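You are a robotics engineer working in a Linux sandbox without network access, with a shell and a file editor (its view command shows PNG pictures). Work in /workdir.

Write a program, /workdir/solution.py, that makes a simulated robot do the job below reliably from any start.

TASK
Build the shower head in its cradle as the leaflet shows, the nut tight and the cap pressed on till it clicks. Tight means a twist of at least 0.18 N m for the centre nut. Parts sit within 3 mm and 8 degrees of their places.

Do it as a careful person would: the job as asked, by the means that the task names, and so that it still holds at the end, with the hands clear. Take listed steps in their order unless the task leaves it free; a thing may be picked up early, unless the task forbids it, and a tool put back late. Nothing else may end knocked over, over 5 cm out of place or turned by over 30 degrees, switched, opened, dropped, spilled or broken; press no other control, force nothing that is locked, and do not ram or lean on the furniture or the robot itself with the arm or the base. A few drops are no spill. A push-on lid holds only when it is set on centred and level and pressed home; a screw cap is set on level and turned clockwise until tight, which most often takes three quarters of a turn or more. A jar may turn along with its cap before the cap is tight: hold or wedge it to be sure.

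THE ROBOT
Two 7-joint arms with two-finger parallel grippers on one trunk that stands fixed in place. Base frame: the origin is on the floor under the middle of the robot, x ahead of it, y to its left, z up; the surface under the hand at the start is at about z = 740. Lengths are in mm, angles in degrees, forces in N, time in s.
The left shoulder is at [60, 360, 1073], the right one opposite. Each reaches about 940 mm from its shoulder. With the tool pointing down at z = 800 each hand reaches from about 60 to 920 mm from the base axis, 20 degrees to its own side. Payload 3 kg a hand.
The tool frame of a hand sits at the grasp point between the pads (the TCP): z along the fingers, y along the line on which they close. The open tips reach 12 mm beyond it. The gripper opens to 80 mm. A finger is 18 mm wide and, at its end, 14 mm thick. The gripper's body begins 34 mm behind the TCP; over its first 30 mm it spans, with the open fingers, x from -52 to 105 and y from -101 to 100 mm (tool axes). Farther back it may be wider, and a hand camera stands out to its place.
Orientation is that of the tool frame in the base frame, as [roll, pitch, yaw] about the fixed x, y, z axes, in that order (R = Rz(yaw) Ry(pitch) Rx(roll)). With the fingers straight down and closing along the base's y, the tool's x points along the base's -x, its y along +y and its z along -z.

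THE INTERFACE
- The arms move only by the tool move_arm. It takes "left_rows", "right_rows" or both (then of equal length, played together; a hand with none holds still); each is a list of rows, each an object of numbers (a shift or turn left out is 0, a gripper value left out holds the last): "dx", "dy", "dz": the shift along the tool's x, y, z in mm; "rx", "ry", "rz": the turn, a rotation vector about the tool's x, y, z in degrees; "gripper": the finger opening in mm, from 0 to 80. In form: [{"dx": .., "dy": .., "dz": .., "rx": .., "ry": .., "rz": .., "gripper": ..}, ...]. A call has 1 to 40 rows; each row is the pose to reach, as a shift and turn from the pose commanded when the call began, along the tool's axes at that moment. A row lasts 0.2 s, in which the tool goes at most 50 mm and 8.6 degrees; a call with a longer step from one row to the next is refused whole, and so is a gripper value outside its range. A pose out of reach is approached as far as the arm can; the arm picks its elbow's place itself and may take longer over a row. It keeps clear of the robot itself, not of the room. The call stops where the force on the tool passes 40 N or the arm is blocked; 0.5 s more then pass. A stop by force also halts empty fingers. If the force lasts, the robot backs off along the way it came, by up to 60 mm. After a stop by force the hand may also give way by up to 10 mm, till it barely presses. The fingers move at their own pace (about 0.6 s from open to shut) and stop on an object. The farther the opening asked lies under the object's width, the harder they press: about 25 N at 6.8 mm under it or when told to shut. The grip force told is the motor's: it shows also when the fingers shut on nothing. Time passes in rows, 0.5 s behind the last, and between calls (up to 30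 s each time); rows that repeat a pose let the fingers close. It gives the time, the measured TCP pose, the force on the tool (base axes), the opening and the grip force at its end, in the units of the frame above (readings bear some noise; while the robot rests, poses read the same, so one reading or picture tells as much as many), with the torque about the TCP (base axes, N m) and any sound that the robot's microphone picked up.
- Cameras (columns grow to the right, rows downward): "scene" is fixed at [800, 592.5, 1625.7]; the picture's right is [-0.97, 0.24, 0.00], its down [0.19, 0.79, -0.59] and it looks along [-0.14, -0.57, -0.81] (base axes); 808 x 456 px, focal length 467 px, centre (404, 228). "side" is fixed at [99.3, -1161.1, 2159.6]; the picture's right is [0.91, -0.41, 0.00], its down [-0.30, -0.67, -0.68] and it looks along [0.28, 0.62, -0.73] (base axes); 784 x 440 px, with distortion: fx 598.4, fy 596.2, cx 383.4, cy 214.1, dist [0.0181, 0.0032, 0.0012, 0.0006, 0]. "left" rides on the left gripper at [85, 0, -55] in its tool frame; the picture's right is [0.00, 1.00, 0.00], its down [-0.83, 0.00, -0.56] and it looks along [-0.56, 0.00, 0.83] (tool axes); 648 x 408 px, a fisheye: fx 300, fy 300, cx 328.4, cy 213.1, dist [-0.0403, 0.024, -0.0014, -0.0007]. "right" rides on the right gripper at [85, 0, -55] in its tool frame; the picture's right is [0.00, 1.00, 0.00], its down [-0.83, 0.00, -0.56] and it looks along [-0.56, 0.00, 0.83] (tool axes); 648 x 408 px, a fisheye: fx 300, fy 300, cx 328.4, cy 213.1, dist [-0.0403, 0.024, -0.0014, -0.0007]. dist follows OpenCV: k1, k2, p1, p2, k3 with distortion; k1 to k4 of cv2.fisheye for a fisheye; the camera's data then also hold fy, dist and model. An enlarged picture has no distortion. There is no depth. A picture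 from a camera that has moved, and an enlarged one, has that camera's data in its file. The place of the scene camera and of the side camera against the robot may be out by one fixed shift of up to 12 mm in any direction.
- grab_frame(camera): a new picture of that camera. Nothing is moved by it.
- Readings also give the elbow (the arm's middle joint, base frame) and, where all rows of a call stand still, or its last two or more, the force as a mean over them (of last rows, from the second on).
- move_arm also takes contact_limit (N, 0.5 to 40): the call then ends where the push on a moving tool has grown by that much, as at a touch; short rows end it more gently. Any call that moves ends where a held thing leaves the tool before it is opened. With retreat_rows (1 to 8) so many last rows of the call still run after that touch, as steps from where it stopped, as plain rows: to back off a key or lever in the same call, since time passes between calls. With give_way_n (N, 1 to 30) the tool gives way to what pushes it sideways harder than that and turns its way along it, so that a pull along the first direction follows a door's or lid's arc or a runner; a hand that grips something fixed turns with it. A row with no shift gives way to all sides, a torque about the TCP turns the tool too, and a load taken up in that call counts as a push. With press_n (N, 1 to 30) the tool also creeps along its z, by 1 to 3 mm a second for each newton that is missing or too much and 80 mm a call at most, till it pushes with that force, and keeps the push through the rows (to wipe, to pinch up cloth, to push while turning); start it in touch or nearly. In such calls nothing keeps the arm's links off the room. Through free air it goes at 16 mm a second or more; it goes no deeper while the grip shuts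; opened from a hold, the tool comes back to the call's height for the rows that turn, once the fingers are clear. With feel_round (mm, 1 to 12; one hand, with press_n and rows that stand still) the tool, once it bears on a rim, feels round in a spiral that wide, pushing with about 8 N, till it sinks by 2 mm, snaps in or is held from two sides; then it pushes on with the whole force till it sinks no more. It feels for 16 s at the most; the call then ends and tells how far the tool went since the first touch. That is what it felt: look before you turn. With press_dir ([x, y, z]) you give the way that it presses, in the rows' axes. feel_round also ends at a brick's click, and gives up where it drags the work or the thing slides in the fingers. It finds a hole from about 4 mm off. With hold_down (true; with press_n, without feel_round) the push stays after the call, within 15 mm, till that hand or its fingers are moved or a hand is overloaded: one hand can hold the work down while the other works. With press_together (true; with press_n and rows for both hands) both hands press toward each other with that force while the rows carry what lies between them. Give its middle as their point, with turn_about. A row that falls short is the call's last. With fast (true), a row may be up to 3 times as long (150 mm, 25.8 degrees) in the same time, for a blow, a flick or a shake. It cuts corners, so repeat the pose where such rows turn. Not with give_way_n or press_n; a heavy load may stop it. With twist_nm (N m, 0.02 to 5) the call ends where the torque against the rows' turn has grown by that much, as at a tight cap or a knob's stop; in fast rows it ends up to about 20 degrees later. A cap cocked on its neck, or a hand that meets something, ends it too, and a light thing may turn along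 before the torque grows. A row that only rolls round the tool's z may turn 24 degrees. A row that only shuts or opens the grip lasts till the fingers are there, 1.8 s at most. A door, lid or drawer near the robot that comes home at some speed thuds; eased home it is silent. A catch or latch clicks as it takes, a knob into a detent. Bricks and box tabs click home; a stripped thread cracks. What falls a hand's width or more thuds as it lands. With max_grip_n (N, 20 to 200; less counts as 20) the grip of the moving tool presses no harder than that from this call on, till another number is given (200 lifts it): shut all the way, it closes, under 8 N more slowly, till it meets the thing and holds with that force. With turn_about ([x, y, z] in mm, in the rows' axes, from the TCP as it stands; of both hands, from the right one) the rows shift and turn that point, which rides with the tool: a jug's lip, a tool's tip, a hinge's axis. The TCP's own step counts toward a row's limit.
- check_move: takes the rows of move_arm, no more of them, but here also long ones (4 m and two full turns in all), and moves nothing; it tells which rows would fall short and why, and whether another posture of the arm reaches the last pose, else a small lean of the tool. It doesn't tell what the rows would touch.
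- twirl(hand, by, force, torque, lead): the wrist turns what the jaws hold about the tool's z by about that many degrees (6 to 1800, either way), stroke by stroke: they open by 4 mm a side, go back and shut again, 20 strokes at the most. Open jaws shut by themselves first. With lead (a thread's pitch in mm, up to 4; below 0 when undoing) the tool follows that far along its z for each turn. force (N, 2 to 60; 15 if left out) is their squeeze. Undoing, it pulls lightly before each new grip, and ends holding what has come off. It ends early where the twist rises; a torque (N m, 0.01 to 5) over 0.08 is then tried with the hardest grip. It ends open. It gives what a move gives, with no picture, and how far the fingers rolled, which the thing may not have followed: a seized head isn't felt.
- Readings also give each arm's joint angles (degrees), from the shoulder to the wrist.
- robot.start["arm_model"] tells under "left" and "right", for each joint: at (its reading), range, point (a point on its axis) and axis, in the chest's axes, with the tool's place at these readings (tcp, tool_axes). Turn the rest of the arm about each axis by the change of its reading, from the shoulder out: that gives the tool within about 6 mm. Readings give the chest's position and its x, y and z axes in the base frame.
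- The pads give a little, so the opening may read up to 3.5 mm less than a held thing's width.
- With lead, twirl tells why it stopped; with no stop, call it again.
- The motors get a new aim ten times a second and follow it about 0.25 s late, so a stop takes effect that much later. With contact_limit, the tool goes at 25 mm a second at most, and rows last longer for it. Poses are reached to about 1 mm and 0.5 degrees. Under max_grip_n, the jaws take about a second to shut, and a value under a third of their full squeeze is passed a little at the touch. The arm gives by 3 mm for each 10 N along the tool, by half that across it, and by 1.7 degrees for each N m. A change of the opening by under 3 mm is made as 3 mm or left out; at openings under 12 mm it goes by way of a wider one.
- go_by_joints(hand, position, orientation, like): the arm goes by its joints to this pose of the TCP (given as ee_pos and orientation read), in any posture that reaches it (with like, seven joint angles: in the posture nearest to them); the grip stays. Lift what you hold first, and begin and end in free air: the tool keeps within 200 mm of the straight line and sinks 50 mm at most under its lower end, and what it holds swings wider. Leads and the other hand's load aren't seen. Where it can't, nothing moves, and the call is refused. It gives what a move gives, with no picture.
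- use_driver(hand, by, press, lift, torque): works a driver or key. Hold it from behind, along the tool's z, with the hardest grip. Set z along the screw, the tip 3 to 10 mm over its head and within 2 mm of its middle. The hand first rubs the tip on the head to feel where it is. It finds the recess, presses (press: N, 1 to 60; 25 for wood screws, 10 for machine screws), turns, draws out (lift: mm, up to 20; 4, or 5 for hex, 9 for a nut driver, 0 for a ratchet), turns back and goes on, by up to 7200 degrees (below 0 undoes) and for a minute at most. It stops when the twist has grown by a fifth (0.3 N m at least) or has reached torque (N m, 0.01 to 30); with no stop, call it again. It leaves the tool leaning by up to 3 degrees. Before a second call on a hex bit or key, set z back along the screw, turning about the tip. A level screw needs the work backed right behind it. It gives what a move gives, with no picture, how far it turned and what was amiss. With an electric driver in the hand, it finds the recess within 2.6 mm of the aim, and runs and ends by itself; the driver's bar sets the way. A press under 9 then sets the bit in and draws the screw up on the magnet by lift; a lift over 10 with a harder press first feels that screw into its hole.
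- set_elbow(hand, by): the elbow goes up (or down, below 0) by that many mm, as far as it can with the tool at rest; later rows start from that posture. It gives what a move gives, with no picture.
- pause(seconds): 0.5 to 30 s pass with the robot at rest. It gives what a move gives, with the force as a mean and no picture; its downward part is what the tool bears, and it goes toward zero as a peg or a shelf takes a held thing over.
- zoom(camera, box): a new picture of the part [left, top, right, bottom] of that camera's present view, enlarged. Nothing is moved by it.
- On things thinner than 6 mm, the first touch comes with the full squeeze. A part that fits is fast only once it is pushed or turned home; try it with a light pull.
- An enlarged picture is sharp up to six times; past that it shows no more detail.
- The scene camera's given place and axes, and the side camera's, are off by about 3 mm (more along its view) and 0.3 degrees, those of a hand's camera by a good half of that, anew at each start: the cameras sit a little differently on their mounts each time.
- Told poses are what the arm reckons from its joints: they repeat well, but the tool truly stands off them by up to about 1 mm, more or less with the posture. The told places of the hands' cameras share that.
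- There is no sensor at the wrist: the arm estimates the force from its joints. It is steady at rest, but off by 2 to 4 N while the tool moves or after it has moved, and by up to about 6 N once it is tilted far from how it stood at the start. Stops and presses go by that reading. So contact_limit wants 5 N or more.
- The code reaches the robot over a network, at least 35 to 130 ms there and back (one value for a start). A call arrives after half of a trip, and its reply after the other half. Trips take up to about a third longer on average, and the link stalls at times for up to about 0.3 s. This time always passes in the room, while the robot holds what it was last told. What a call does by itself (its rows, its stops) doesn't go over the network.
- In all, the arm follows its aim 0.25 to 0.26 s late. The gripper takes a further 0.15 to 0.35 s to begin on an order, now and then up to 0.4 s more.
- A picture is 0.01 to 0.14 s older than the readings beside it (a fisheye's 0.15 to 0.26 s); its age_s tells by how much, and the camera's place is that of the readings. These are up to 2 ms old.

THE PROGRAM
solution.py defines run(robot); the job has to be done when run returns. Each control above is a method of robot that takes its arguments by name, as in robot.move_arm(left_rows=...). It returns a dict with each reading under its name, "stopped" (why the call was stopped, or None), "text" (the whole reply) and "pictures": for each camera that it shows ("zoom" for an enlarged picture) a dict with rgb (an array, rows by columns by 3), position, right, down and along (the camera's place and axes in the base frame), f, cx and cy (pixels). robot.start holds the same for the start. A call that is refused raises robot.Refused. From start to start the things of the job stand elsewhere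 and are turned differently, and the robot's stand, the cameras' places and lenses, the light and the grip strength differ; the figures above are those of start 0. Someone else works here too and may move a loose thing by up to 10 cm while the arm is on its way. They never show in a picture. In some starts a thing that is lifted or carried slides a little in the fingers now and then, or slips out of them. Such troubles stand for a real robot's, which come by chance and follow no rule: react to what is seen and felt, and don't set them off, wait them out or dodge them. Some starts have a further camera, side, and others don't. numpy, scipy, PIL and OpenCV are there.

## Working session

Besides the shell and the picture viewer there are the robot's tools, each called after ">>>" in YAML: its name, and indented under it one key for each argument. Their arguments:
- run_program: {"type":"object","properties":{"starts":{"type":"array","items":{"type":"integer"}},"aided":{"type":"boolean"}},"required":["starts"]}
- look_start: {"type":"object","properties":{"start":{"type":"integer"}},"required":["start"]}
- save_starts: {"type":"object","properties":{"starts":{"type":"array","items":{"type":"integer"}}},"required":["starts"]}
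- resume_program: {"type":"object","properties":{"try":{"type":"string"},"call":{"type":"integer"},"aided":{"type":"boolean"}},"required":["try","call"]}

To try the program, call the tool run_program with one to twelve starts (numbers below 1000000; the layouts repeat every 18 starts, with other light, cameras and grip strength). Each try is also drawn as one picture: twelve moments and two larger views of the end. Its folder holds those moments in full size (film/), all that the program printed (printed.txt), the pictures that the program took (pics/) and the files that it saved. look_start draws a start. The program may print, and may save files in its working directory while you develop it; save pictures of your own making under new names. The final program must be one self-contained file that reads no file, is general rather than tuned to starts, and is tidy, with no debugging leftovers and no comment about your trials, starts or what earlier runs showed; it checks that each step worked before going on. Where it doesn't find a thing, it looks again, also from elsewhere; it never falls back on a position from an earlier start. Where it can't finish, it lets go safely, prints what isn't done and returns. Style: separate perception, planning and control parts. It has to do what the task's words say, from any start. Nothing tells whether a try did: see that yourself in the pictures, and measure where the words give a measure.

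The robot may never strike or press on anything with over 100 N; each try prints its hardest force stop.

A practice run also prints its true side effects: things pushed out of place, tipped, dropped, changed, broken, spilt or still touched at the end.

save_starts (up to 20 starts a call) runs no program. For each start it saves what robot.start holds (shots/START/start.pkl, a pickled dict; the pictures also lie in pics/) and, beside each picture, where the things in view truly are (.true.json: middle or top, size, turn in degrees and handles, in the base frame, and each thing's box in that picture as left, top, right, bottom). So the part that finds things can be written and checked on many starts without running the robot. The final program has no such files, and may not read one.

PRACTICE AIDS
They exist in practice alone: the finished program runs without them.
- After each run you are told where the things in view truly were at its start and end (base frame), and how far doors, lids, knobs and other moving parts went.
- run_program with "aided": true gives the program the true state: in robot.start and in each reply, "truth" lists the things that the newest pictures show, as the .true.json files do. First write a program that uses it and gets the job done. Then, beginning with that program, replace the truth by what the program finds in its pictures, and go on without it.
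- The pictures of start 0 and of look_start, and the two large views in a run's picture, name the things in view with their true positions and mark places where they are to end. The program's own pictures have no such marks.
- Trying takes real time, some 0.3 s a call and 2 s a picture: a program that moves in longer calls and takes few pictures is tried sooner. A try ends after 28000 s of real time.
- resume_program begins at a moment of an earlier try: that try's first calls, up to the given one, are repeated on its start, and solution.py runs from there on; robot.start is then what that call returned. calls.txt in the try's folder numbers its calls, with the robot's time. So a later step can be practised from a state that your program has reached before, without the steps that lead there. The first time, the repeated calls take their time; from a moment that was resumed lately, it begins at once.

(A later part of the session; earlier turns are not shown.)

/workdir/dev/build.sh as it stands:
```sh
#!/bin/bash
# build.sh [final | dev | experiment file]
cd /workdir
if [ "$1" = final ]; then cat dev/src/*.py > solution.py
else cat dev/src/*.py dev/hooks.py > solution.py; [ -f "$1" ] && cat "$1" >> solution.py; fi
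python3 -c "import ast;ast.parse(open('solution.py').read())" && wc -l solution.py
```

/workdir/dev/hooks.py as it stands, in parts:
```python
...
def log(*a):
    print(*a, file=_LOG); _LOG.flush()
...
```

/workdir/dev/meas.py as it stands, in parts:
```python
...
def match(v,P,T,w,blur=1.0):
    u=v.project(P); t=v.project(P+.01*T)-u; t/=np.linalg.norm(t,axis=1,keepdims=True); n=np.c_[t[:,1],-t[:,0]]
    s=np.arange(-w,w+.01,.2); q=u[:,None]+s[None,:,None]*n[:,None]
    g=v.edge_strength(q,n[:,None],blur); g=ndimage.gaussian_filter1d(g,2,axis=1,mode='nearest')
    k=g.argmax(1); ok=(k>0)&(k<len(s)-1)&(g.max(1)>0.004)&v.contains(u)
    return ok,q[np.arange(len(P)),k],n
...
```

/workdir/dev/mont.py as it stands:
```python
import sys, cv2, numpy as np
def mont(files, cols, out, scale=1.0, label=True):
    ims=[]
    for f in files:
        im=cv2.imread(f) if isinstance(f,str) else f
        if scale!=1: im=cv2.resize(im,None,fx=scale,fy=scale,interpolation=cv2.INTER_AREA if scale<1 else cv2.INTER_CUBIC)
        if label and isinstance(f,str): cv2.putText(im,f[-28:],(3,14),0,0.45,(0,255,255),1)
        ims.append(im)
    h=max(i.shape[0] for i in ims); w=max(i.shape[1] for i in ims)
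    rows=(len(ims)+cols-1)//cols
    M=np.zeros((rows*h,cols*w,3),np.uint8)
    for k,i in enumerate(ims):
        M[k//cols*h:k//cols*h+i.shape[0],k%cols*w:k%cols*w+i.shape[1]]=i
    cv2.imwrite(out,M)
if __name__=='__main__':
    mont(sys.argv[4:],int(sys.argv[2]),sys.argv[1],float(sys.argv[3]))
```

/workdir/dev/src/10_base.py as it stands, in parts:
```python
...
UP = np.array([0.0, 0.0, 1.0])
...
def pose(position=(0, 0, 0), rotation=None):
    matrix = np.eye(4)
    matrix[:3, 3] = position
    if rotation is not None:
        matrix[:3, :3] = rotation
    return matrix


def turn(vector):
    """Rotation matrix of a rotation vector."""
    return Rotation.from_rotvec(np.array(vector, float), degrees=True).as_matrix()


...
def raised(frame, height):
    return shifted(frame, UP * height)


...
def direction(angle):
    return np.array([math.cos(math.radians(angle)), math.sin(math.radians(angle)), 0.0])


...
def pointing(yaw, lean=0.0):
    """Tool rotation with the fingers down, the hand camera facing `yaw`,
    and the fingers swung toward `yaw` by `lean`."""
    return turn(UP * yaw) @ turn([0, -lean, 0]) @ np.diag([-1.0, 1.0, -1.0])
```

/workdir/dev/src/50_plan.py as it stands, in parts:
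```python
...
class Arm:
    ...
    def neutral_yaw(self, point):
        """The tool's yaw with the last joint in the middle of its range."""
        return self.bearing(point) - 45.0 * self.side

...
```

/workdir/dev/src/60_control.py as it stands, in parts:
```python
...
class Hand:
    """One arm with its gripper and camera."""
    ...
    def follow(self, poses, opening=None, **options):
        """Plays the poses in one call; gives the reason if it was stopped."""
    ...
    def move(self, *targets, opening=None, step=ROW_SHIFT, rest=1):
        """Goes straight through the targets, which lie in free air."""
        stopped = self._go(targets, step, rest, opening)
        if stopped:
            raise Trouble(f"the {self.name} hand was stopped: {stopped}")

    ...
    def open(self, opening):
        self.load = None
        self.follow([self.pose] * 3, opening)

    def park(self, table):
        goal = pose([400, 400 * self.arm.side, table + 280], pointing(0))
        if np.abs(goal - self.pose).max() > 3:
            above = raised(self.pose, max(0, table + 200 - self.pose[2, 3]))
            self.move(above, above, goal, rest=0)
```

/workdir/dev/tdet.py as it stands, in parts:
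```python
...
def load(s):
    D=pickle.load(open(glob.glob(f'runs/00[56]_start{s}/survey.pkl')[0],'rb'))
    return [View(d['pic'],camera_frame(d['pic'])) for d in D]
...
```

```bash
cd /workdir && cat > dev/lg.sh <<'E'
#!/bin/bash
# lg.sh run from to : compact log lines by line number
sed -n "$2,$3p" runs/$1/log.txt | sed -E 's/; the commanded pose now.*//; s/the force on the tool changed by as much as was asked/TOUCH/; s/ \((left|right) hand\)//; s/ T\[[^]]*\]//; s/contact_limit/cl/; s/\[ +/[/g; s/  +/ /g' | cut -c1-${4:-190}
E
chmod +x dev/lg.sh; grep -n "bring_in\|TROUBLE\|is_seated False\|offsets\|tighten" runs/017_start0/log.txt | cut -c1-150; 
```

```text
43:   offsets [array([ 0.29, -0.3 ,  0.27]), array([-0.29,  0.3 , -0.27])] [array([ 88.73,   0.58, -59.67]), array([ 82.74,  -1.77, -54.78])]
74:>> bring_in strainer  [call 62]
106:>> bring_in flow limiter  [call 80]
137:>> bring_in seal  [call 98]
170:>> bring_in pod carrier  [call 116]
200:>> bring_in rain pod60  [call 132]
234:>> bring_in rain pod180  [call 151]
265:<< is_seated False
320:>> bring_in rain pod300  [call 214]
351:<< is_seated False
405:<< is_seated False
457:>> bring_in mist pod0  [call 322]
489:>> bring_in mist pod120  [call 340]
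522:>> bring_in mist pod240  [call 358]
554:>> bring_in turbine  [call 376]
589:>> bring_in spray face  [call 394]
600:!! TROUBLE in take: the fingers didn't close on the spray face
662:>> bring_in centre nut  [call 447]
697:>> tighten_nut centre nut  [call 468]
883:>> bring_in trim cap  [call 633]
```

```bash
cd /workdir && dev/lg.sh 017_start0 234 266; echo; dev/lg.sh 017_start0 335 352;  dev/lg.sh 017_start0 589 601
```

```text
>> bring_in rain pod180 [call 151]
>> choose rain pod180 [call 151]
<< choose grasp(rain pod@[630. -142. 740.19] tilt 0.0 yaw 0.0 R yaw 66 lean -0 open 34 cost 6.2)
>> take grasp(rain pod@[630. -142. 740.19] tilt 0.0 yaw 0.0 R yaw 66 lean -0 open 34 cost 6.2) rain pod180 [call 151]
#152 t=266.8 R n=14 g=33.6 -> [629.7, -142.7, 824.3] [-179.9, 0.0, -113.8] F[0.4, -0.1, -0.8] w=33.5 gf=0.1 
 fit60 #153 rain pod [632.08 -141.77 741.29] tilt 0.1 yaw 0.0 sup 0.86 n 186 (moved [2.08 0.23 1.1 ])
#154 t=268.3 R n=3 g= -> [632.6, -142.0, 793.3] [-179.9, -0.1, -113.8] F[-0.5, -1.0, -1.5] w=33.5 gf=0.1 
#155 t=270.7 R n=9 g= {'cl': 7.0} -> [633.2, -141.8, 764.9] [179.5, 0.4, -114.3] F[0.8, -1.2, -2.0] w=33.5 gf=0.0 
#156 t=272.1 R n=2 g=0.0 {'max_grip_n': 27.0} -> [633.2, -141.8, 764.8] [179.5, 0.4, -114.3] F[0.8, -1.3, -2.0] w=22.3 gf=25.0 
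#157 t=272.9 R n=1 g= -> [633.2, -141.8, 764.8] [179.5, 0.4, -114.3] F[0.8, -1.2, -2.0] w=22.3 gf=25.0 
#158 t=274.1 R n=3 g= -> [633.2, -141.8, 779.9] [179.5, 0.4, -114.3] F[-0.4, -1.1, -2.2] w=22.3 gf=25.3 
>> insert rain pod180 [call 158]
#159 t=278.1 R n=17 g= -> [603.8, -0.4, 876.5] [179.6, 0.2, -120.1] F[1.3, -0.8, -2.8] w=22.3 gf=25.1 
>> check_load [call 159]
 fit61 #160 rain pod [603.47 0.23 852.31] tilt 0.3 yaw -5.8 sup 0.86 n 107 (moved [0.82 0.6 -0.58])
 load [-0.18 0.02 23.92] [-0.44 -0.14 -0. ]
>> sighted_seat rain pod180 [call 160]
 fit62 #161 pod carrier [649.68 -1.67 807.39] tilt 0.0 yaw -0.6 sup 0.88 n 532 (moved [0.39 -0.91 0.6 ])
<< sighted_seat [603.68 -1.18 810.89] yaw 0.0
#162 t=279.6 R n=2 g= -> [604.3, -2.0, 877.7] [179.6, 0.2, -120.6] F[-0.1, -0.1, -2.4] w=22.3 gf=25.1 
#163 t=281.9 R n=9 g= {'cl': 7.0} -> [603.9, -1.5, 842.2] [179.7, -0.3, -120.1] F[-0.3, -0.8, -1.1] w=22.3 gf=24.6 
#164 t=283.6 R n=5 g= {'cl': 7.0} -> [604.0, -1.5, 835.8] [179.7, -0.3, -120.1] F[-1.1, -0.7, -1.9] w=22.3 gf=25.2 
#165 t=285.0 R n=3 g=33.6 -> [604.0, -1.6, 835.9] [179.7, -0.3, -120.6] F[-0.8, -0.3, -1.3] w=33.2 gf=0.0 
#166 t=286.4 R n=4 g= -> [604.3, -1.9, 860.7] [179.7, -0.3, -120.6] F[-0.2, -1.5, -1.5] w=33.2 gf=0.0 
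>> inspect rain pod180 [call 166]
#167 t=289.0 R n=10 g=80.0 -> [635.3, -20.1, 917.9] [179.7, -0.3, -122.2] F[-1.0, -0.5, -2.8] w=80.0 gf=0.0 
 fit63 #168 housing [649.66 -0.75 740.33] tilt 0.1 yaw 0.0 sup 0.86 n 282 (moved [-0.03 0.1 0.13])
 fit64 #168 pod carrier [649.33 -0.74 807.22] tilt 0.0 yaw -0.5 sup 0.91 n 677 (moved [0.08 -0.08 0.43])
 fit65 #169 rain pod [602.91 -1.3 812.45] tilt 0.5 yaw 0.0 sup 0.81 n 188 (moved [-0.42 -1. 2.15])
<< inspect rain pod@[602.91 -1.3 812.45] tilt 0.5 yaw 0.0
>> is_seated rain pod@[602.91 -1.3 812.45] tilt 0.5 yaw 0.0 rain pod180 [call 169]
<< is_seated False
#170 t=293.0 R n=14 g= -> [398.8, -400.0, 1017.9] [179.5, 0.5, 179.7] F[0.7, -1.0, -2.6] w=80.0 gf=0.2 

 load [-2.67 0.24 24.94] [0.16 -8.83 -0.06]
>> sighted_seat rain pod300 [call 223]
 fit80 #224 pod carrier [649.36 -0.62 807.59] tilt 0.0 yaw -0.6 sup 0.83 n 438 (moved [-0.27 0.51 0.79])
<< sighted_seat [671.94 -40.69 811.09] yaw -0.1
#225 t=374.2 R n=2 g= -> [673.1, -40.2, 879.1] [-179.8, -8.9, -107.9] F[-0.4, 0.1, -2.1] w=22.0 gf=25.1 
#226 t=376.6 R n=9 g= {'cl': 7.0} -> [672.4, -39.6, 844.0] [-179.8, -8.9, -107.9] F[-1.1, -0.7, 0.1] w=22.0 gf=24.9 
#227 t=378.1 R n=5 g= {'cl': 7.0} -> [673.0, -40.1, 837.0] [-179.9, -8.9, -107.4] F[-0.6, -0.4, 1.7] w=22.0 gf=24.8 
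#228 t=379.7 R n=3 g=33.6 -> [673.0, -40.1, 836.9] [-179.9, -8.9, -107.4] F[-0.5, -0.2, 0.2] w=34.1 gf=0.0 
#229 t=381.1 R n=4 g= -> [673.0, -40.4, 861.7] [-179.8, -8.9, -107.4] F[-1.2, 0.3, -3.1] w=34.1 gf=0.1 
>> inspect rain pod300 [call 229]
#230 t=383.8 R n=10 g=80.0 -> [643.0, -24.6, 917.6] [179.6, 0.2, -104.0] F[1.6, 0.2, -1.3] w=80.0 gf=0.1 
 fit81 #231 housing [649.5 -1.14 740.35] tilt 0.1 yaw 0.0 sup 0.85 n 282 (moved [-0.47 0. 0.16])
 fit82 #231 pod carrier [649.17 -1.01 807.14] tilt 0.0 yaw -0.5 sup 0.88 n 629 (moved [0.01 0.12 0.35])
 fit83 #232 rain pod [671.38 -41.57 812.33] tilt 0.3 yaw 0.0 sup 0.83 n 187 (moved [-0.41 -0.51 2.04])
<< inspect rain pod@[671.38 -41.57 812.33] tilt 0.3 yaw 0.0
>> is_seated rain pod@[671.38 -41.57 812.33] tilt 0.3 yaw 0.0 rain pod300 [call 232]
<< is_seated False
#233 t=387.8 R n=14 g= -> [401.4, -400.7, 1021.6] [179.8, 0.2, -179.7] F[0.4, -0.1, -1.1] w=80.0 gf=0.1 
>> bring_in spray face [call 394]
>> choose spray face [call 394]
<< choose grasp(spray face@[706.92 -369.02 740.33] tilt 0.2 yaw 15.8 R yaw 16 lean -0 open 48 cost 1.2)
>> take grasp(spray face@[706.92 -369.02 740.33] tilt 0.2 yaw 15.8 R yaw 16 lean -0 open 48 cost 1.2) spray face [call 394]
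#395 t=644.2 R n=24 g=48.0 -> [709.1, -368.8, 858.3] [-179.9, -0.1, -164.0] F[-0.9, -1.1, -1.6] w=47.7 gf=0.1 
 fit133 #396 spray face [709.05 -369.42 740.73] tilt 0.2 yaw 15.7 sup 0.89 n 525 (moved [2.13 -0.4 0.39])
#397 t=646.1 R n=5 g= -> [709.0, -369.5, 792.6] [179.9, 0.5, -164.0] F[0.6, 0.0, -0.5] w=47.7 gf=0.1 
#398 t=648.5 R n=9 g= {'cl': 7.0} -> [709.9, -369.8, 764.6] [179.6, 0.0, -164.5] F[-0.1, -0.8, -1.5] w=47.7 gf=0.1 
#399 t=650.1 R n=2 g=0.0 {'max_grip_n': 27.0} -> [709.9, -369.8, 764.6] [179.6, 0.0, -164.5] F[-0.1, -0.8, -1.5] w=0.0 gf=19.5 
#400 t=650.9 R n=1 g= -> [709.9, -369.8, 764.6] [179.6, 0.0, -164.5] F[-0.1, -0.7, -1.5] w=0.0 gf=18.8 
#401 t=652.7 R n=3 g=48.0 -> [709.8, -369.8, 764.6] [179.6, 0.0, -164.5] F[-0.1, -0.8, -1.5] w=48.0 gf=0.0 
!! TROUBLE in take: the fingers didn't close on the spray face
>> let_go [call 401]
```

```bash
cd /workdir && cat > dev/nut.py <<'E'
import sys,re,numpy as np
for r in sys.argv[1:]:
    L=open(f'/workdir/runs/{r}/log.txt').read().split('\n'); i=[k for k,l in enumerate(L) if 'tighten_nut' in l]
    if not i: print(r,'no nut'); continue
    L=L[i[0]:]; gaps=[float(l.split()[-1]) for l in L if l.startswith('<< nut_gap')]
    j=[k for k,l in enumerate(L) if 'hold_down' in l]; S=[]; W=[]; gf=[]
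    if j:
      for l in L[j[0]+1:]:
        if 'bring_in' in l: break
        if 'max_grip' in l: S.append([]); W.append([])
        m=re.search(r'n=(\d+) g=\s+->.*T\[(.*)\] w=([\d.]+) gf=([\d.]+)',l)
        if m and S and float(m[4])>5 and float(m[3])>20 and int(m[1])>1: S[-1].append(float(m[2].split(',')[2])); W[-1].append(float(m[3])); gf.append(float(m[4]))
    print(r,'gaps',np.round(gaps,1),'gf %.0f'%np.mean(gf or [0])); print('  T',' '.join('%.2f'%np.mean(s) for s in S if s)); print('  sd',' '.join('%.2f'%np.std(s) for s in S if s)); print('  dW',' '.join('%.1f'%np.ptp(s) for s in W if s))
E
python3 dev/nut.py 017_start0 017_start2 017_start5; grep -n "TROUBLE\|is_seated False\|tighten" runs/017_start2/log.txt | cut -c1-150
```

```text
017_start0 gaps [8.2 7.1 6.1 5.  4.2 3.  1.9 1.4 1.4 0.2] gf 25
  T 0.04 0.10 0.10 0.12 0.08 0.11 0.23 0.20 0.24
  sd 0.06 0.09 0.05 0.08 0.06 0.11 0.11 0.09 0.10
  dW 0.0 0.0 0.0 0.3 0.0 0.6 0.6 0.6 0.6
017_start2 gaps [8.7 7.4 6.1 5.3 4.2 3.2 2.1 1.3 1.3] gf 21
  T -0.01 -0.04 0.03 -0.02 0.12 0.11 0.03 0.09 0.14 0.05 0.04 0.09 0.09 0.05 0.09 0.05 0.11 0.09 0.11 0.08 0.08 0.12 0.05 0.02 0.06 0.05 -0.02 0.04 0.04 0.10
  sd 0.02 0.05 0.08 0.05 0.11 0.09 0.13 0.06 0.07 0.08 0.17 0.17 0.08 0.16 0.08 0.18 0.12 0.10 0.12 0.14 0.09 0.14 0.22 0.18 0.15 0.12 0.07 0.10 0.13 0.05
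  dW 0.1 0.0 0.0 0.0 0.7 0.7 0.7 0.7 0.7 0.7 0.7 0.7 0.7 0.7 0.7 0.7 0.7 0.7 0.7 0.7 0.7 0.7 0.7 0.7 0.7 0.7 0.9 0.7 0.7 0.7
017_start5 gaps [8.2 7.3 6.4 5.1 4.1 3.  1.7 1.3 1.4 0.3] gf 27
  T 0.06 0.02 -0.07 -0.00 -0.01 -0.03 0.10 0.15 0.21
  sd 0.05 0.05 0.07 0.07 0.08 0.05 0.14 0.20 0.13
  dW 0.0 0.0 0.0 0.0 0.0 0.0 0.6 0.6 0.6
305:<< is_seated False
394:<< is_seated False
539:!! TROUBLE in insert: the fingers have no room in the housing
713:>> tighten_nut centre nut  [call 488]
1109:!! TROUBLE in tighten_nut: the nut doesn't come tight
```

```bash
cd /workdir && cat >> dev/nut.py <<'E'
    if j:
      ok=[k for k in range(len(S)) if len(S[k])==6]; free=[S[k] for k in ok if np.ptp(W[k])<.2]; sl=[k for k in ok if np.ptp(W[k])>.45][1:]
      if free and sl: print('  free mean %.3f; slip profile'%np.mean(free),np.round(np.mean([S[k] for k in sl],0)-np.mean(free),2),'w',np.round(np.mean([W[k] for k in sl],0),1),len(sl))
E
python3 dev/nut.py 017_start0 017_start2 017_start5 | grep free; dev/lg.sh 017_start2 524 545 170;  grep -h "is_seated .*@" runs/017_*/log.txt | grep -v "^<<" | awk '{print}' | cut -c14-90 | sort | awk 'NR%2'
```

```text
  free mean 0.078; slip profile [0.14 0.25 0.12 0.04 0.24 0.08] w [28.5 28.8 29.1 28.8 28.5 29.1] 3
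  free mean -0.008; slip profile [ 0.07 -0.03  0.22  0.15  0.06 -0.01] w [29.3 28.7 28.6 29.2 29.2 28.6] 25
  free mean -0.005; slip profile [ 0.34  0.35  0.09 -0.06  0.32  0.08] w [28.6 28.9 29.  28.6 28.6 29. ] 2
<< is_seated True
>> bring_in turbine [call 348]
>> choose turbine [call 348]
<< choose grasp(turbine@[800. -62. 739.69] tilt 0.0 yaw 0.0 R yaw 138 lean -8 open 58 cost 13.4)
>> take grasp(turbine@[800. -62. 739.69] tilt 0.0 yaw 0.0 R yaw 138 lean -8 open 58 cost 13.4) turbine [call 348]
#349 t=577.4 L n=13 g= -> [398.9, 399.9, 1019.7] [-179.7, 0.2, -179.7] F[-0.1, -1.0, 0.5] w=79.7 gf=0.1 
#350 t=585.5 R n=35 g=58.0 -> [799.3, -62.5, 809.5] [179.7, -8.0, -41.8] F[-1.3, 0.7, 0.3] w=57.5 gf=0.1 
 fit116 #351 turbine [802.14 -60.94 740.72] tilt 0.1 yaw 0.0 sup 0.68 n 237 (moved [2.14 1.06 1.03])
 fit117 #351 turbine [802.15 -60.94 740.73] tilt 0.1 yaw 0.0 sup 0.68 n 237 (moved [2.15 1.06 1.04])
#352 t=587.1 R n=3 g= -> [801.9, -60.9, 783.2] [179.7, -8.0, -41.8] F[-0.1, 0.9, 1.1] w=57.5 gf=0.1 
#353 t=589.5 R n=9 g= {'cl': 7.0} -> [801.7, -60.5, 755.1] [-179.8, -7.9, -42.4] F[0.3, -0.1, 1.1] w=57.5 gf=0.1 
#354 t=591.3 R n=2 g=0.0 {'max_grip_n': 27.0} -> [801.6, -60.5, 755.2] [-179.8, -7.9, -42.4] F[0.3, -0.1, 1.1] w=46.5 gf=21.6 
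#355 t=592.1 R n=1 g= -> [801.6, -60.5, 755.2] [-179.8, -7.9, -42.4] F[0.3, -0.1, 1.2] w=46.5 gf=20.5 
#356 t=593.2 R n=3 g= -> [801.7, -60.4, 769.2] [-179.8, -7.9, -42.3] F[0.5, 0.8, -1.0] w=46.5 gf=21.2 
>> insert turbine [call 356]
!! TROUBLE in insert: the fingers have no room in the housing
>> let_go [call 356]
>> put_aside [call 356]
#357 t=599.4 R n=27 g= -> [527.2, -363.3, 784.7] [-179.8, -8.1, -132.3] F[-0.7, 0.2, 0.9] w=46.5 gf=21.0 
>> check_load [call 357]
 fit118 #358 turbine [525.49 -363.98 770.64] tilt 0.6 yaw -89.9 sup 0.78 n 178 (moved [-0.37 0.12 0.32])
 fit119 #358 turbine [525.48 -364. 770.67] tilt 0.6 yaw -89.9 sup 0.78 n 178 (moved [-0.38 0.09 0.34])
centre nut@[649.64   0.25 843.63] tilt 0.3 yaw -0.3 centre nut  [call 341]
centre nut@[650.72  -0.63 843.42] tilt 0.5 yaw -0.7 centre nut  [call 468]
flow limiter@[650.2    0.76 798.55] tilt 0.4 yaw -0.0 flow limiter  [call 142
mist pod@[625.9  -40.66 812.26] tilt 0.4 yaw 0.0 mist pod240  [call 376]
mist pod@[626.64  38.3  811.78] tilt 0.6 yaw 0.0 mist pod120  [call 358]
mist pod@[627.54  88.38 811.41] tilt 0.5 yaw 0.0 mist pod120  [call 328]
mist pod@[694.87  49.68 811.32] tilt 0.4 yaw 0.0 mist pod0  [call 303]
mist pod@[695.3   -2.57 811.88] tilt 0.3 yaw 0.0 mist pod0  [call 340]
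pod carrier@[649.42  -0.84 807.41] tilt 0.2 yaw -0.2 pod carrier  [call 132]
pod carrier@[651.33   0.79 807.45] tilt 0.2 yaw 0.0 pod carrier  [call 176]
rain pod@[602.96  -1.94 812.16] tilt 0.4 yaw 0.0 rain pod180  [call 214]
rain pod@[604.94  -0.49 811.79] tilt 0.5 yaw -0.0 rain pod180  [call 213]
rain pod@[671.04 -42.24 812.21] tilt 0.2 yaw -0.0 rain pod300  [call 322]
rain pod@[672.01   8.58 812.06] tilt 0.0 yaw 0.0 rain pod300  [call 194]
rain pod@[672.29  10.52 811.45] tilt 0.6 yaw 0.0 rain pod300  [call 239]
rain pod@[672.95  89.14 811.08] tilt 0.4 yaw 0.0 rain pod60  [call 158]
seal@[650.05  49.92 800.67] tilt 0.1 yaw -0.0 seal  [call 123]
seal@[650.52   0.13 801.26] tilt 0.1 yaw -0.0 seal  [call 160]
spray face@[650.88  50.17 815.4 ] tilt 0.3 yaw -0.4 spray face  [call 427]
strainer@[649.01  -1.45 789.43] tilt 0.5 yaw 0.0 strainer  [call 80]
strainer@[650.36  49.1  788.66] tilt 0.2 yaw -0.0 strainer  [call 80]
trim cap@[649.55   0.7  837.17] tilt 0.4 yaw -0.3 trim cap  [call 548]
turbine@[649.76  49.46 811.63] tilt 0.9 yaw -0.5 turbine  [call 411]
```

```bash
cd /workdir && cat > dev/stat.py <<'E'
import sys,re,glob,numpy as np,collections
np.set_printoptions(precision=1,suppress=True,linewidth=170)
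mode=sys.argv[1]; D=collections.defaultdict(list)
for r in sorted(sum([glob.glob(f'/workdir/runs/{p}*/log.txt') for p in sys.argv[2:]],[])):
    ctx=None; hand=None; run=r.split('/')[-2]; seen=set(); table=740
    for l in open(r):
        if l.startswith('>> '): ctx=l.split()[1]
        m=re.match(r'#\d+ t=\S+ ([LR])',l)
        if m: hand=m[1]
        m=re.match(r'\s+fit\d+ #(\d+) (.*?) \[(.*?)\] tilt (\S+) yaw (\S+) sup (\S+) n (\d+) \(moved \[(.*?)\]',l)
        if m and (m[1],m[2]) not in seen:
            seen.add((m[1],m[2])); v=[*map(float,m[8].split()),float(m[4]),float(m[6]),int(m[7])]
            if mode=='hand' and ctx=='take': D[run,hand].append(v)
            elif mode==ctx: D[m[2]].append(v)
for k,v in sorted(D.items()):
    v=np.array(v); print(k,len(v),'med',np.median(v[:,:4],0),'sd',v[:,:3].std(0),'z',np.array([v[:,2].min(),v[:,2].max()]),'tiltmax %.1f sup min %.2f med %.2f n %d'%(v[:,3].max(),v[:,4].min(),np.median(v[:,4]),v[:,5].min()))
E
python3 dev/stat.py hand 017; python3 dev/stat.py check_load 017;  grep -c TOUCH runs/017*/log.txt; grep -h "as much as was asked" -B12 runs/017*/log.txt | grep "sighted_seat [a-z]\|>> take\|press_cap" | cut -c1-60
```

```text
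('017_start0', 'L') 4 med [0.9 1.3 0.6 0.1] sd [0.4 0.6 1.4] z [0.1 3.5] tiltmax 0.2 sup min 0.73 med 0.93 n 129
('017_start0', 'R') 14 med [ 1.2 -0.2  0.7  0.2] sd [0.8 0.6 0.5] z [-0.4  1.3] tiltmax 0.5 sup min 0.68 med 0.87 n 151
('017_start2', 'L') 8 med [0.6 0.8 0.3 0.2] sd [0.5 0.5 0.9] z [-0.5  2.6] tiltmax 0.3 sup min 0.80 med 0.94 n 130
('017_start2', 'R') 9 med [2.  0.  1.  0.1] sd [0.8 0.6 0.5] z [-0.   1.8] tiltmax 0.2 sup min 0.68 med 0.92 n 150
('017_start5', 'L') 4 med [0.3 0.3 1.2 0.1] sd [0.5 0.2 1.1] z [0.3 3.1] tiltmax 0.2 sup min 0.80 med 0.95 n 130
('017_start5', 'R') 11 med [0.5 0.9 0.8 0.1] sd [0.7 0.5 0.3] z [0.1 1. ] tiltmax 0.3 sup min 0.68 med 0.88 n 151
centre nut 4 med [-0.1 -0.3  0.4  0.7] sd [0.5 0.6 0.3] z [0.2 0.9] tiltmax 1.0 sup min 0.89 med 0.91 n 84
flow limiter 5 med [ 0.  -0.1  0.   0.3] sd [0.2 0.1 0.1] z [-0.1  0.1] tiltmax 0.7 sup min 0.79 med 0.83 n 98
mist pod 11 med [ 0.1  0.7 -1.   0.8] sd [0.4 0.7 0.6] z [-2.7 -0.1] tiltmax 2.7 sup min 0.68 med 0.83 n 103
pod carrier 3 med [-0.2  0.2  0.2  0.4] sd [0.3 0.1 0.2] z [-0.1  0.4] tiltmax 0.5 sup min 0.84 med 0.84 n 581
rain pod 13 med [ 0.7  1.  -0.9  0.5] sd [0.5 0.6 0.4] z [-1.9 -0.5] tiltmax 0.9 sup min 0.71 med 0.81 n 99
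seal 3 med [-0.9  2.2 -0.5  0.5] sd [0.2 0.5 0.2] z [-0.7 -0.3] tiltmax 1.9 sup min 0.84 med 0.88 n 210
spray face 3 med [-0.1 -0.1 -0.3  0.2] sd [0.3 0.2 1. ] z [-2.4 -0.2] tiltmax 0.3 sup min 0.80 med 0.81 n 394
strainer 3 med [ 0.4  0.2 -0.3  0.5] sd [0.2 0.3 0.1] z [-0.4 -0.2] tiltmax 0.6 sup min 0.79 med 0.83 n 118
trim cap 6 med [-0.1  0.6  0.1  1.2] sd [0.2 0.3 0.3] z [-0.3  0.5] tiltmax 2.2 sup min 0.47 med 0.87 n 125
turbine 4 med [-0.2  0.1  0.3  0.4] sd [0.1 0.2 0.3] z [-0.2  0.5] tiltmax 0.7 sup min 0.76 med 0.80 n 173
runs/017_start0/log.txt:0
runs/017_start2/log.txt:0
runs/017_start5/log.txt:0
>> sighted_seat centre nut  [call 457]
>> sighted_seat trim cap  [call 642]
>> press_cap trim cap  [call 651]
>> sighted_seat flow limiter  [call 90]
>> sighted_seat mist pod120  [call 313]
>> sighted_seat centre nut  [call 477]
>> sighted_seat flow limiter  [call 127]
>> sighted_seat centre nut  [call 330]
>> sighted_seat trim cap  [call 515]
>> sighted_seat trim cap  [call 521]
>> sighted_seat trim cap  [call 527]
>> sighted_seat trim cap  [call 533]
```

```bash
cd /workdir && n=$(grep -n "bring_in trim" runs/017_start5/log.txt | cut -d: -f1); dev/lg.sh 017_start5 $((n+5)) $((n+52)) 150 | grep -v "^>>\|^<<"; f=$(grep "trim cap \[" runs/017_start5/log.txt | grep fit | awk '{printf "runs/017_start5/fits/%03d.jpg ", substr($1,4)}' | cut -d' ' -f3,5); python3 dev/mont.py view/a.png 3 0.8 runs/017_start0/fits/061.jpg $f
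```

```text
 fit135 #508 trim cap [677.47 439.97 740.54] tilt 0.1 yaw 0.0 sup 0.80 n 169 (moved [1.47 -0.03 0.5 ])
#509 t=897.4 L n=3 g= -> [677.3, 440.2, 783.9] [179.8, 0.1, 144.1] F[-0.4, 1.2, 0.4] w=47.9 gf=0.1 
#510 t=899.8 L n=9 g= {'cl': 7.0} -> [677.5, 440.1, 756.3] [-179.7, 0.0, 143.6] F[-2.9, 2.3, -0.2] w=47.9 gf=0.0 
#511 t=901.6 L n=2 g=0.0 {'max_grip_n': 27.0} -> [677.5, 440.1, 756.4] [-179.7, 0.0, 143.6] F[-2.9, 1.9, -0.2] w=37.1 gf=27.1 
#512 t=902.4 L n=1 g= -> [677.5, 440.1, 756.4] [-179.7, 0.0, 143.6] F[-2.8, 2.2, -0.2] w=37.1 gf=26.7 
#513 t=903.6 L n=3 g= -> [677.5, 439.9, 771.5] [-179.7, 0.0, 143.6] F[-2.2, 3.1, -1.1] w=37.1 gf=27.0 
#514 t=910.5 L n=31 g= -> [652.0, -0.7, 868.1] [-179.7, 0.1, 113.4] F[-1.2, 2.2, 0.3] w=37.1 gf=26.8 
 fit136 #515 trim cap [651.92 0.19 852.71] tilt 0.3 yaw -30.2 sup 0.88 n 133 (moved [0. 1.04 0.38])
 load [0.87 0.41 15.5 ] [0.4 0.4 -0. ]
 fit137 #516 spray face [650.25 0.11 815.63] tilt 0.0 yaw -4.3 sup 0.80 n 286 (moved [0.67 -0.12 0.59])
#517 t=911.9 L n=2 g= -> [651.2, 0.1, 868.1] [-179.8, 0.1, 110.5] F[-0.8, 2.9, 0.5] w=37.1 gf=27.6 
#518 t=912.9 L n=2 g= {'cl': 7.0} -> [651.3, -1.3, 866.0] [-179.3, 0.3, 110.5] F[-0.4, 1.9, -0.2] w=37.1 gf=26.7 
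#519 t=914.5 L n=7 g= {'cl': 7.0} -> [650.9, -1.4, 861.1] [-179.9, 0.5, 110.0] F[-1.2, -0.3, 1.1] w=37.1 gf=26.8 stopped in row 5: TOUCH
#520 t=915.9 L n=4 g= -> [650.9, 0.3, 869.2] [-179.5, 0.7, 110.6] F[-0.5, 0.8, 1.6] w=37.1 gf=26.6 
 fit138 #521 trim cap [650.79 1.23 853.51] tilt 2.2 yaw -33.0 sup 0.54 n 133 (moved [-0.08 0.21 -0.29])
 fit139 #521 trim cap [650.32 2.45 854.11] tilt 7.0 yaw -32.8 sup 0.89 n 131 (moved [-0.55 1.42 0.31])
 load [2.39 0.39 15.18] [0.34 7.69 -0.25]
 fit140 #522 spray face [650.12 0.29 815.7 ] tilt 0.0 yaw -4.3 sup 0.81 n 288 (moved [0.55 0.07 0.67])
#523 t=917.5 L n=2 g= -> [650.9, -1.3, 869.0] [-179.4, 7.5, 110.5] F[-1.5, 1.4, 0.3] w=37.1 gf=26.8 
#524 t=918.5 L n=2 g= {'cl': 7.0} -> [651.2, -0.6, 865.6] [-179.8, 7.6, 110.1] F[-0.9, 1.4, 1.3] w=37.1 gf=26.5 
#525 t=920.1 L n=7 g= {'cl': 7.0} -> [651.4, -1.0, 861.7] [-179.8, 7.6, 110.1] F[-2.1, 1.3, 1.8] w=37.1 gf=26.8 stopped in row 5: TOUCH
#526 t=921.5 L n=4 g= -> [651.5, -1.1, 868.9] [-179.4, 7.9, 110.6] F[-0.2, 1.3, 0.3] w=37.1 gf=26.5 
 fit141 #527 trim cap [651.14 0.05 853.45] tilt 2.2 yaw -33.0 sup 0.47 n 129 (moved [-0.44 0.81 -0.21])
 fit142 #527 trim cap [651.16 0.16 853.87] tilt 4.8 yaw -32.9 sup 0.90 n 126 (moved [-0.41 0.92 0.21])
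 load [3.36 0.33 14.83] [0.08 12.73 -0.69]
 fit143 #528 spray face [650.41 0.2 815.53] tilt 0.0 yaw -4.4 sup 0.77 n 300 (moved [0.83 -0.03 0.5 ])
#529 t=923.0 L n=2 g= -> [650.3, 1.0, 868.5] [-179.9, 12.6, 110.5] F[-0.4, 1.2, 1.6] w=37.1 gf=26.9 
#530 t=924.0 L n=2 g= {'cl': 7.0} -> [650.7, 0.4, 865.6] [-179.9, 12.6, 110.0] F[-0.2, 0.5, 1.9] w=37.1 gf=27.1 
#531 t=925.6 L n=7 g= {'cl': 7.0} -> [650.6, 0.2, 860.9] [180.0, 12.6, 110.0] F[-0.5, 0.2, 2.3] w=37.1 gf=26.7 stopped in row 5: TOUCH
#532 t=927.0 L n=4 g= -> [650.9, 2.2, 868.3] [-179.6, 13.2, 110.6] F[0.1, 0.3, 1.6] w=37.1 gf=26.5 
 fit144 #533 trim cap [650.96 2.52 853.27] tilt 1.7 yaw -33.0 sup 0.90 n 125 (moved [-0.14 0.36 0.06])
 load [3.72 0.32 14.68] [-0.01 14.85 -0.93]
 fit145 #534 spray face [650.44 0.17 815.48] tilt 0.0 yaw -4.5 sup 0.76 n 296 (moved [0.87 -0.05 0.45])
#535 t=928.4 L n=2 g= -> [651.2, 0.0, 869.3] [179.8, 14.6, 110.4] F[-0.1, 0.6, 1.2] w=37.1 gf=26.5 
#536 t=929.4 L n=2 g= {'cl': 7.0} -> [651.4, 0.2, 864.8] [-179.7, 14.8, 110.1] F[-1.4, 1.2, 1.5] w=37.1 gf=26.6 
```

View /workdir/view/a.png

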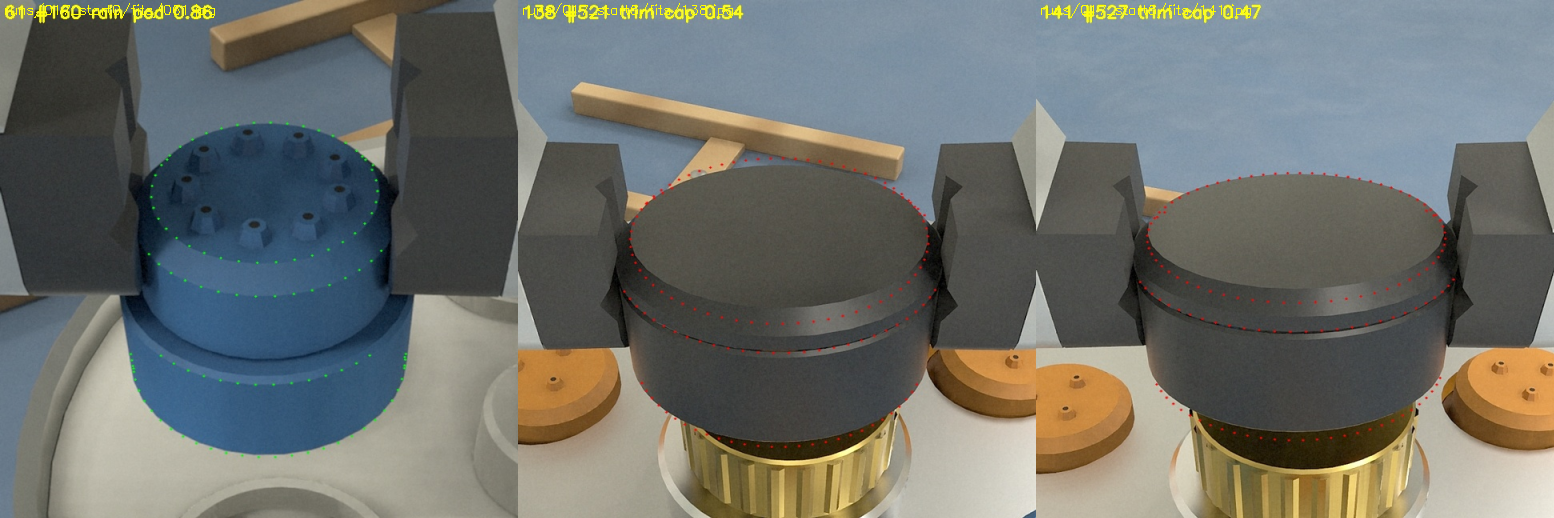

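```bash
cd /workdir && cat > dev/e5.py <<'E'
def experiment(robot):
    rng=np.random.default_rng(1); out=[]
    hs=[Hand(robot,n) for n in('left','right')]
    for h in hs: h.park(740)
    for h in hs:
        for k in range(24):
            c=np.array([650+rng.uniform(-40,40),rng.uniform(-60,60),905]); R=pointing(h.arm.neutral_yaw(c)+rng.uniform(-80,80))
            for mode in range(4):
                h.move(pose(c+30*direction(rng.uniform(0,360))+rng.uniform(-5,20)*UP,turn(rng.normal(size=3)*3)@R),rest=0)
                T=pose(c,R); h.move(T,rest=1); E=[]
                def err(): E.append(((h.pose@pose([0,0,15]))[:2,3]-c[:2]))
                err()
                if mode==0:
                    for j in range(5): h.follow([h.pose@pose([0,0,3]),h.pose@pose([0,0,6])]); err()
                elif mode==1:
                    for j in range(5): h.move(raised(T,-6*(j+1)),step=3,rest=0); err()
                elif mode==2:
                    for j in range(3): h.move(raised(T,-12*j-3),raised(T,-12*(j+1)),step=4,rest=0); err()
                else:
                    for j in range(5): h.move(T,rest=0); err()
                out.append((mode,np.array(E)))
        h.park(740)
    _pk.dump(out,open('pos.pkl','wb'))
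E
dev/build.sh dev/e5.py
```

```text
1675 solution.py
```

>>> run_program:
  starts: [5]

```text
start 5: the program ran to its end; ended at 1361 s after 1252 calls; force stops 0; side effects: none; picture: runs/018_start5/film.png
truly, at the start (base frame, mm): white strainer middle [619.0, -380.0, 744.0], turned 51.0 degrees; flow limiter middle [502.0, -338.0, 744.0], turned -59.0 degrees; rubber seal middle [585.0, 195.0, 753.0], turned -90.0 degrees; pod carrier middle [781.0, 185.0, 757.0], turned -70.0 degrees; rain pod middle [581.0, -312.0, 750.0], turned 44.0 degrees; mist pod middle [572.0, -111.0, 750.0], turned -14.0 degrees; rain pod middle [452.0, -139.0, 750.0], turned -26.0 degrees; mist pod middle [428.0, -1.0, 750.0], turned 149.0 degrees; rain pod middle [687.0, -477.0, 750.0], turned 75.0 degrees; mist pod middle [852.0, -37.0, 750.0], turned -37.0 degrees; pulse turbine middle [776.0, -87.0, 745.0], turned -20.0 degrees; spray face middle [829.0, -368.0, 750.0], turned -18.0 degrees; centre nut middle [770.0, 346.0, 746.0], turned 137.0 degrees; trim cap middle [677.0, 440.0, 748.0], turned -103.0 degrees; shower housing middle [650.0, 0.0, 796.0], turned -90.0 degrees
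truly, at the end (base frame, mm): white strainer middle [619.0, -380.0, 744.0], turned 51.0 degrees; flow limiter middle [502.0, -338.0, 744.0], turned -59.0 degrees; rubber seal middle [585.0, 195.0, 753.0], turned -90.0 degrees; pod carrier middle [781.0, 185.0, 757.0], turned -70.0 degrees; rain pod middle [581.0, -312.0, 750.0], turned 44.0 degrees; mist pod middle [572.0, -111.0, 750.0], turned -14.0 degrees; rain pod middle [452.0, -139.0, 750.0], turned -26.0 degrees; mist pod middle [428.0, -1.0, 750.0], turned 149.0 degrees; rain pod middle [687.0, -477.0, 750.0], turned 75.0 degrees; mist pod middle [852.0, -37.0, 750.0], turned -37.0 degrees; pulse turbine middle [776.0, -87.0, 745.0], turned -20.0 degrees; spray face middle [829.0, -368.0, 750.0], turned -18.0 degrees; centre nut middle [770.0, 346.0, 746.0], turned 137.0 degrees; trim cap middle [677.0, 440.0, 748.0], turned -103.0 degrees
```

```bash
cd /workdir && python3 - <<'E'
import pickle,numpy as np,glob
np.set_printoptions(precision=2,suppress=True,linewidth=170)
o=pickle.load(open(sorted(glob.glob('runs/*/pos.pkl'))[-1],'rb'))
for m in range(4):
    E=np.array([e for k,e in o if k==m]); r=np.linalg.norm(E,axis=-1)
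    print(m,'rms',np.sqrt((r**2).mean(0)),'p90',np.percentile(r,90,axis=0),'step rms',np.sqrt((np.diff(E,axis=1)**2).sum(-1).mean(0)))
E
```

```text
0 rms [0.69 0.57 0.62 0.62 0.61 0.57] p90 [0.99 0.83 0.99 0.91 0.9  0.82] step rms [0.55 0.31 0.32 0.38 0.31]
1 rms [0.66 0.63 0.54 0.57 0.54 0.46] p90 [0.94 0.96 0.82 0.88 0.78 0.73] step rms [1.07 1.01 0.92 0.97 0.83]
2 rms [0.68 0.63 0.55 0.45] p90 [1.01 0.96 0.78 0.68] step rms [1.16 1.01 0.84]
3 rms [0.7  0.6  0.62 0.58 0.6  0.66] p90 [1.08 0.94 0.95 0.9  0.9  0.97] step rms [1.06 1.02 1.   0.98 1.11]
```

```bash
cd /workdir && python3 - <<'E'
import pickle,numpy as np,glob
np.set_printoptions(precision=2,suppress=True,linewidth=170)
o=pickle.load(open(sorted(glob.glob('runs/*/pos.pkl'))[-1],'rb'))
for m in range(4):
    E=np.array([e for k,e in o if k==m])
    for nm,a,b in(('first',E[:,0],E[:,1]),('later',E[:,1:-1].reshape(-1,2),E[:,2:].reshape(-1,2))):
        k=(a*b).sum(0)/(a*a).sum(0); print(m,nm,'slope',k,'resid',(b-k*a).std(0),'sd',a.std(0),'mean',b.mean(0))
E=np.array([e for k,e in o if k==3]); 
for e in E[:5]: print(e.T.ravel())
E=np.array([e for k,e in o if k==0]); 
for e in E[:4]: print(e.T.ravel())
E
```

```text
0 first slope [0.6  0.46] resid [0.28 0.34] sd [0.46 0.47] mean [-0.07  0.05]
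0 later slope [0.79 0.9 ] resid [0.23 0.21] sd [0.42 0.43] mean [-0.07 -0.02]
1 first slope [-0.38 -0.35] resid [0.36 0.45] sd [0.41 0.51] mean [ 0.11 -0.04]
1 later slope [-0.38 -0.42] resid [0.32 0.35] sd [0.37 0.43] mean [0.02 0.01]
2 first slope [-0.53 -0.5 ] resid [0.34 0.36] sd [0.41 0.54] mean [0.09 0.11]
2 later slope [-0.41 -0.33] resid [0.32 0.32] sd [0.41 0.42] mean [-0.   -0.02]
3 first slope [-0.28 -0.29] resid [0.37 0.37] sd [0.42 0.54] mean [0.18 0.06]
3 later slope [-0.42 -0.47] resid [0.37 0.41] sd [0.42 0.43] mean [-0.01 -0.  ]
[-0.08 -0.38  1.02 -0.13 -0.23 -0.23 -0.81  0.8   0.2   0.06 -0.04 -0.04]
[ 0.31  0.21  0.01 -0.17 -0.27 -0.42  0.56 -0.71  0.46  0.07  0.18  0.17]
[ 0.99 -0.38  0.49  0.32 -0.79  0.89 -0.17  0.01 -0.47  0.71 -0.39 -0.18]
[ 0.38  0.1   0.1   0.1   0.1  -0.28  1.3  -0.3  -0.19 -0.2  -0.1   0.3 ]
[ 0.33  1.01 -0.56 -0.09 -0.76  0.73 -0.35  0.34 -0.05 -0.45 -0.15 -0.28]
[-0.06  0.5   0.3   0.    0.1   0.    0.52  0.42  0.22  0.02  0.22  0.12]
[ 0.3   0.2   0.4   0.4   0.3   0.3  -0.01 -0.11 -0.51 -0.41 -0.71 -0.41]
[ 0.62  0.32  0.32  0.62  0.22  0.32  0.05  0.15 -0.15 -0.15 -0.25 -0.25]
[ 0.49  0.29  0.79  0.39  0.29  0.29  0.3   0.2  -0.    0.1  -0.1  -0.3 ]
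```

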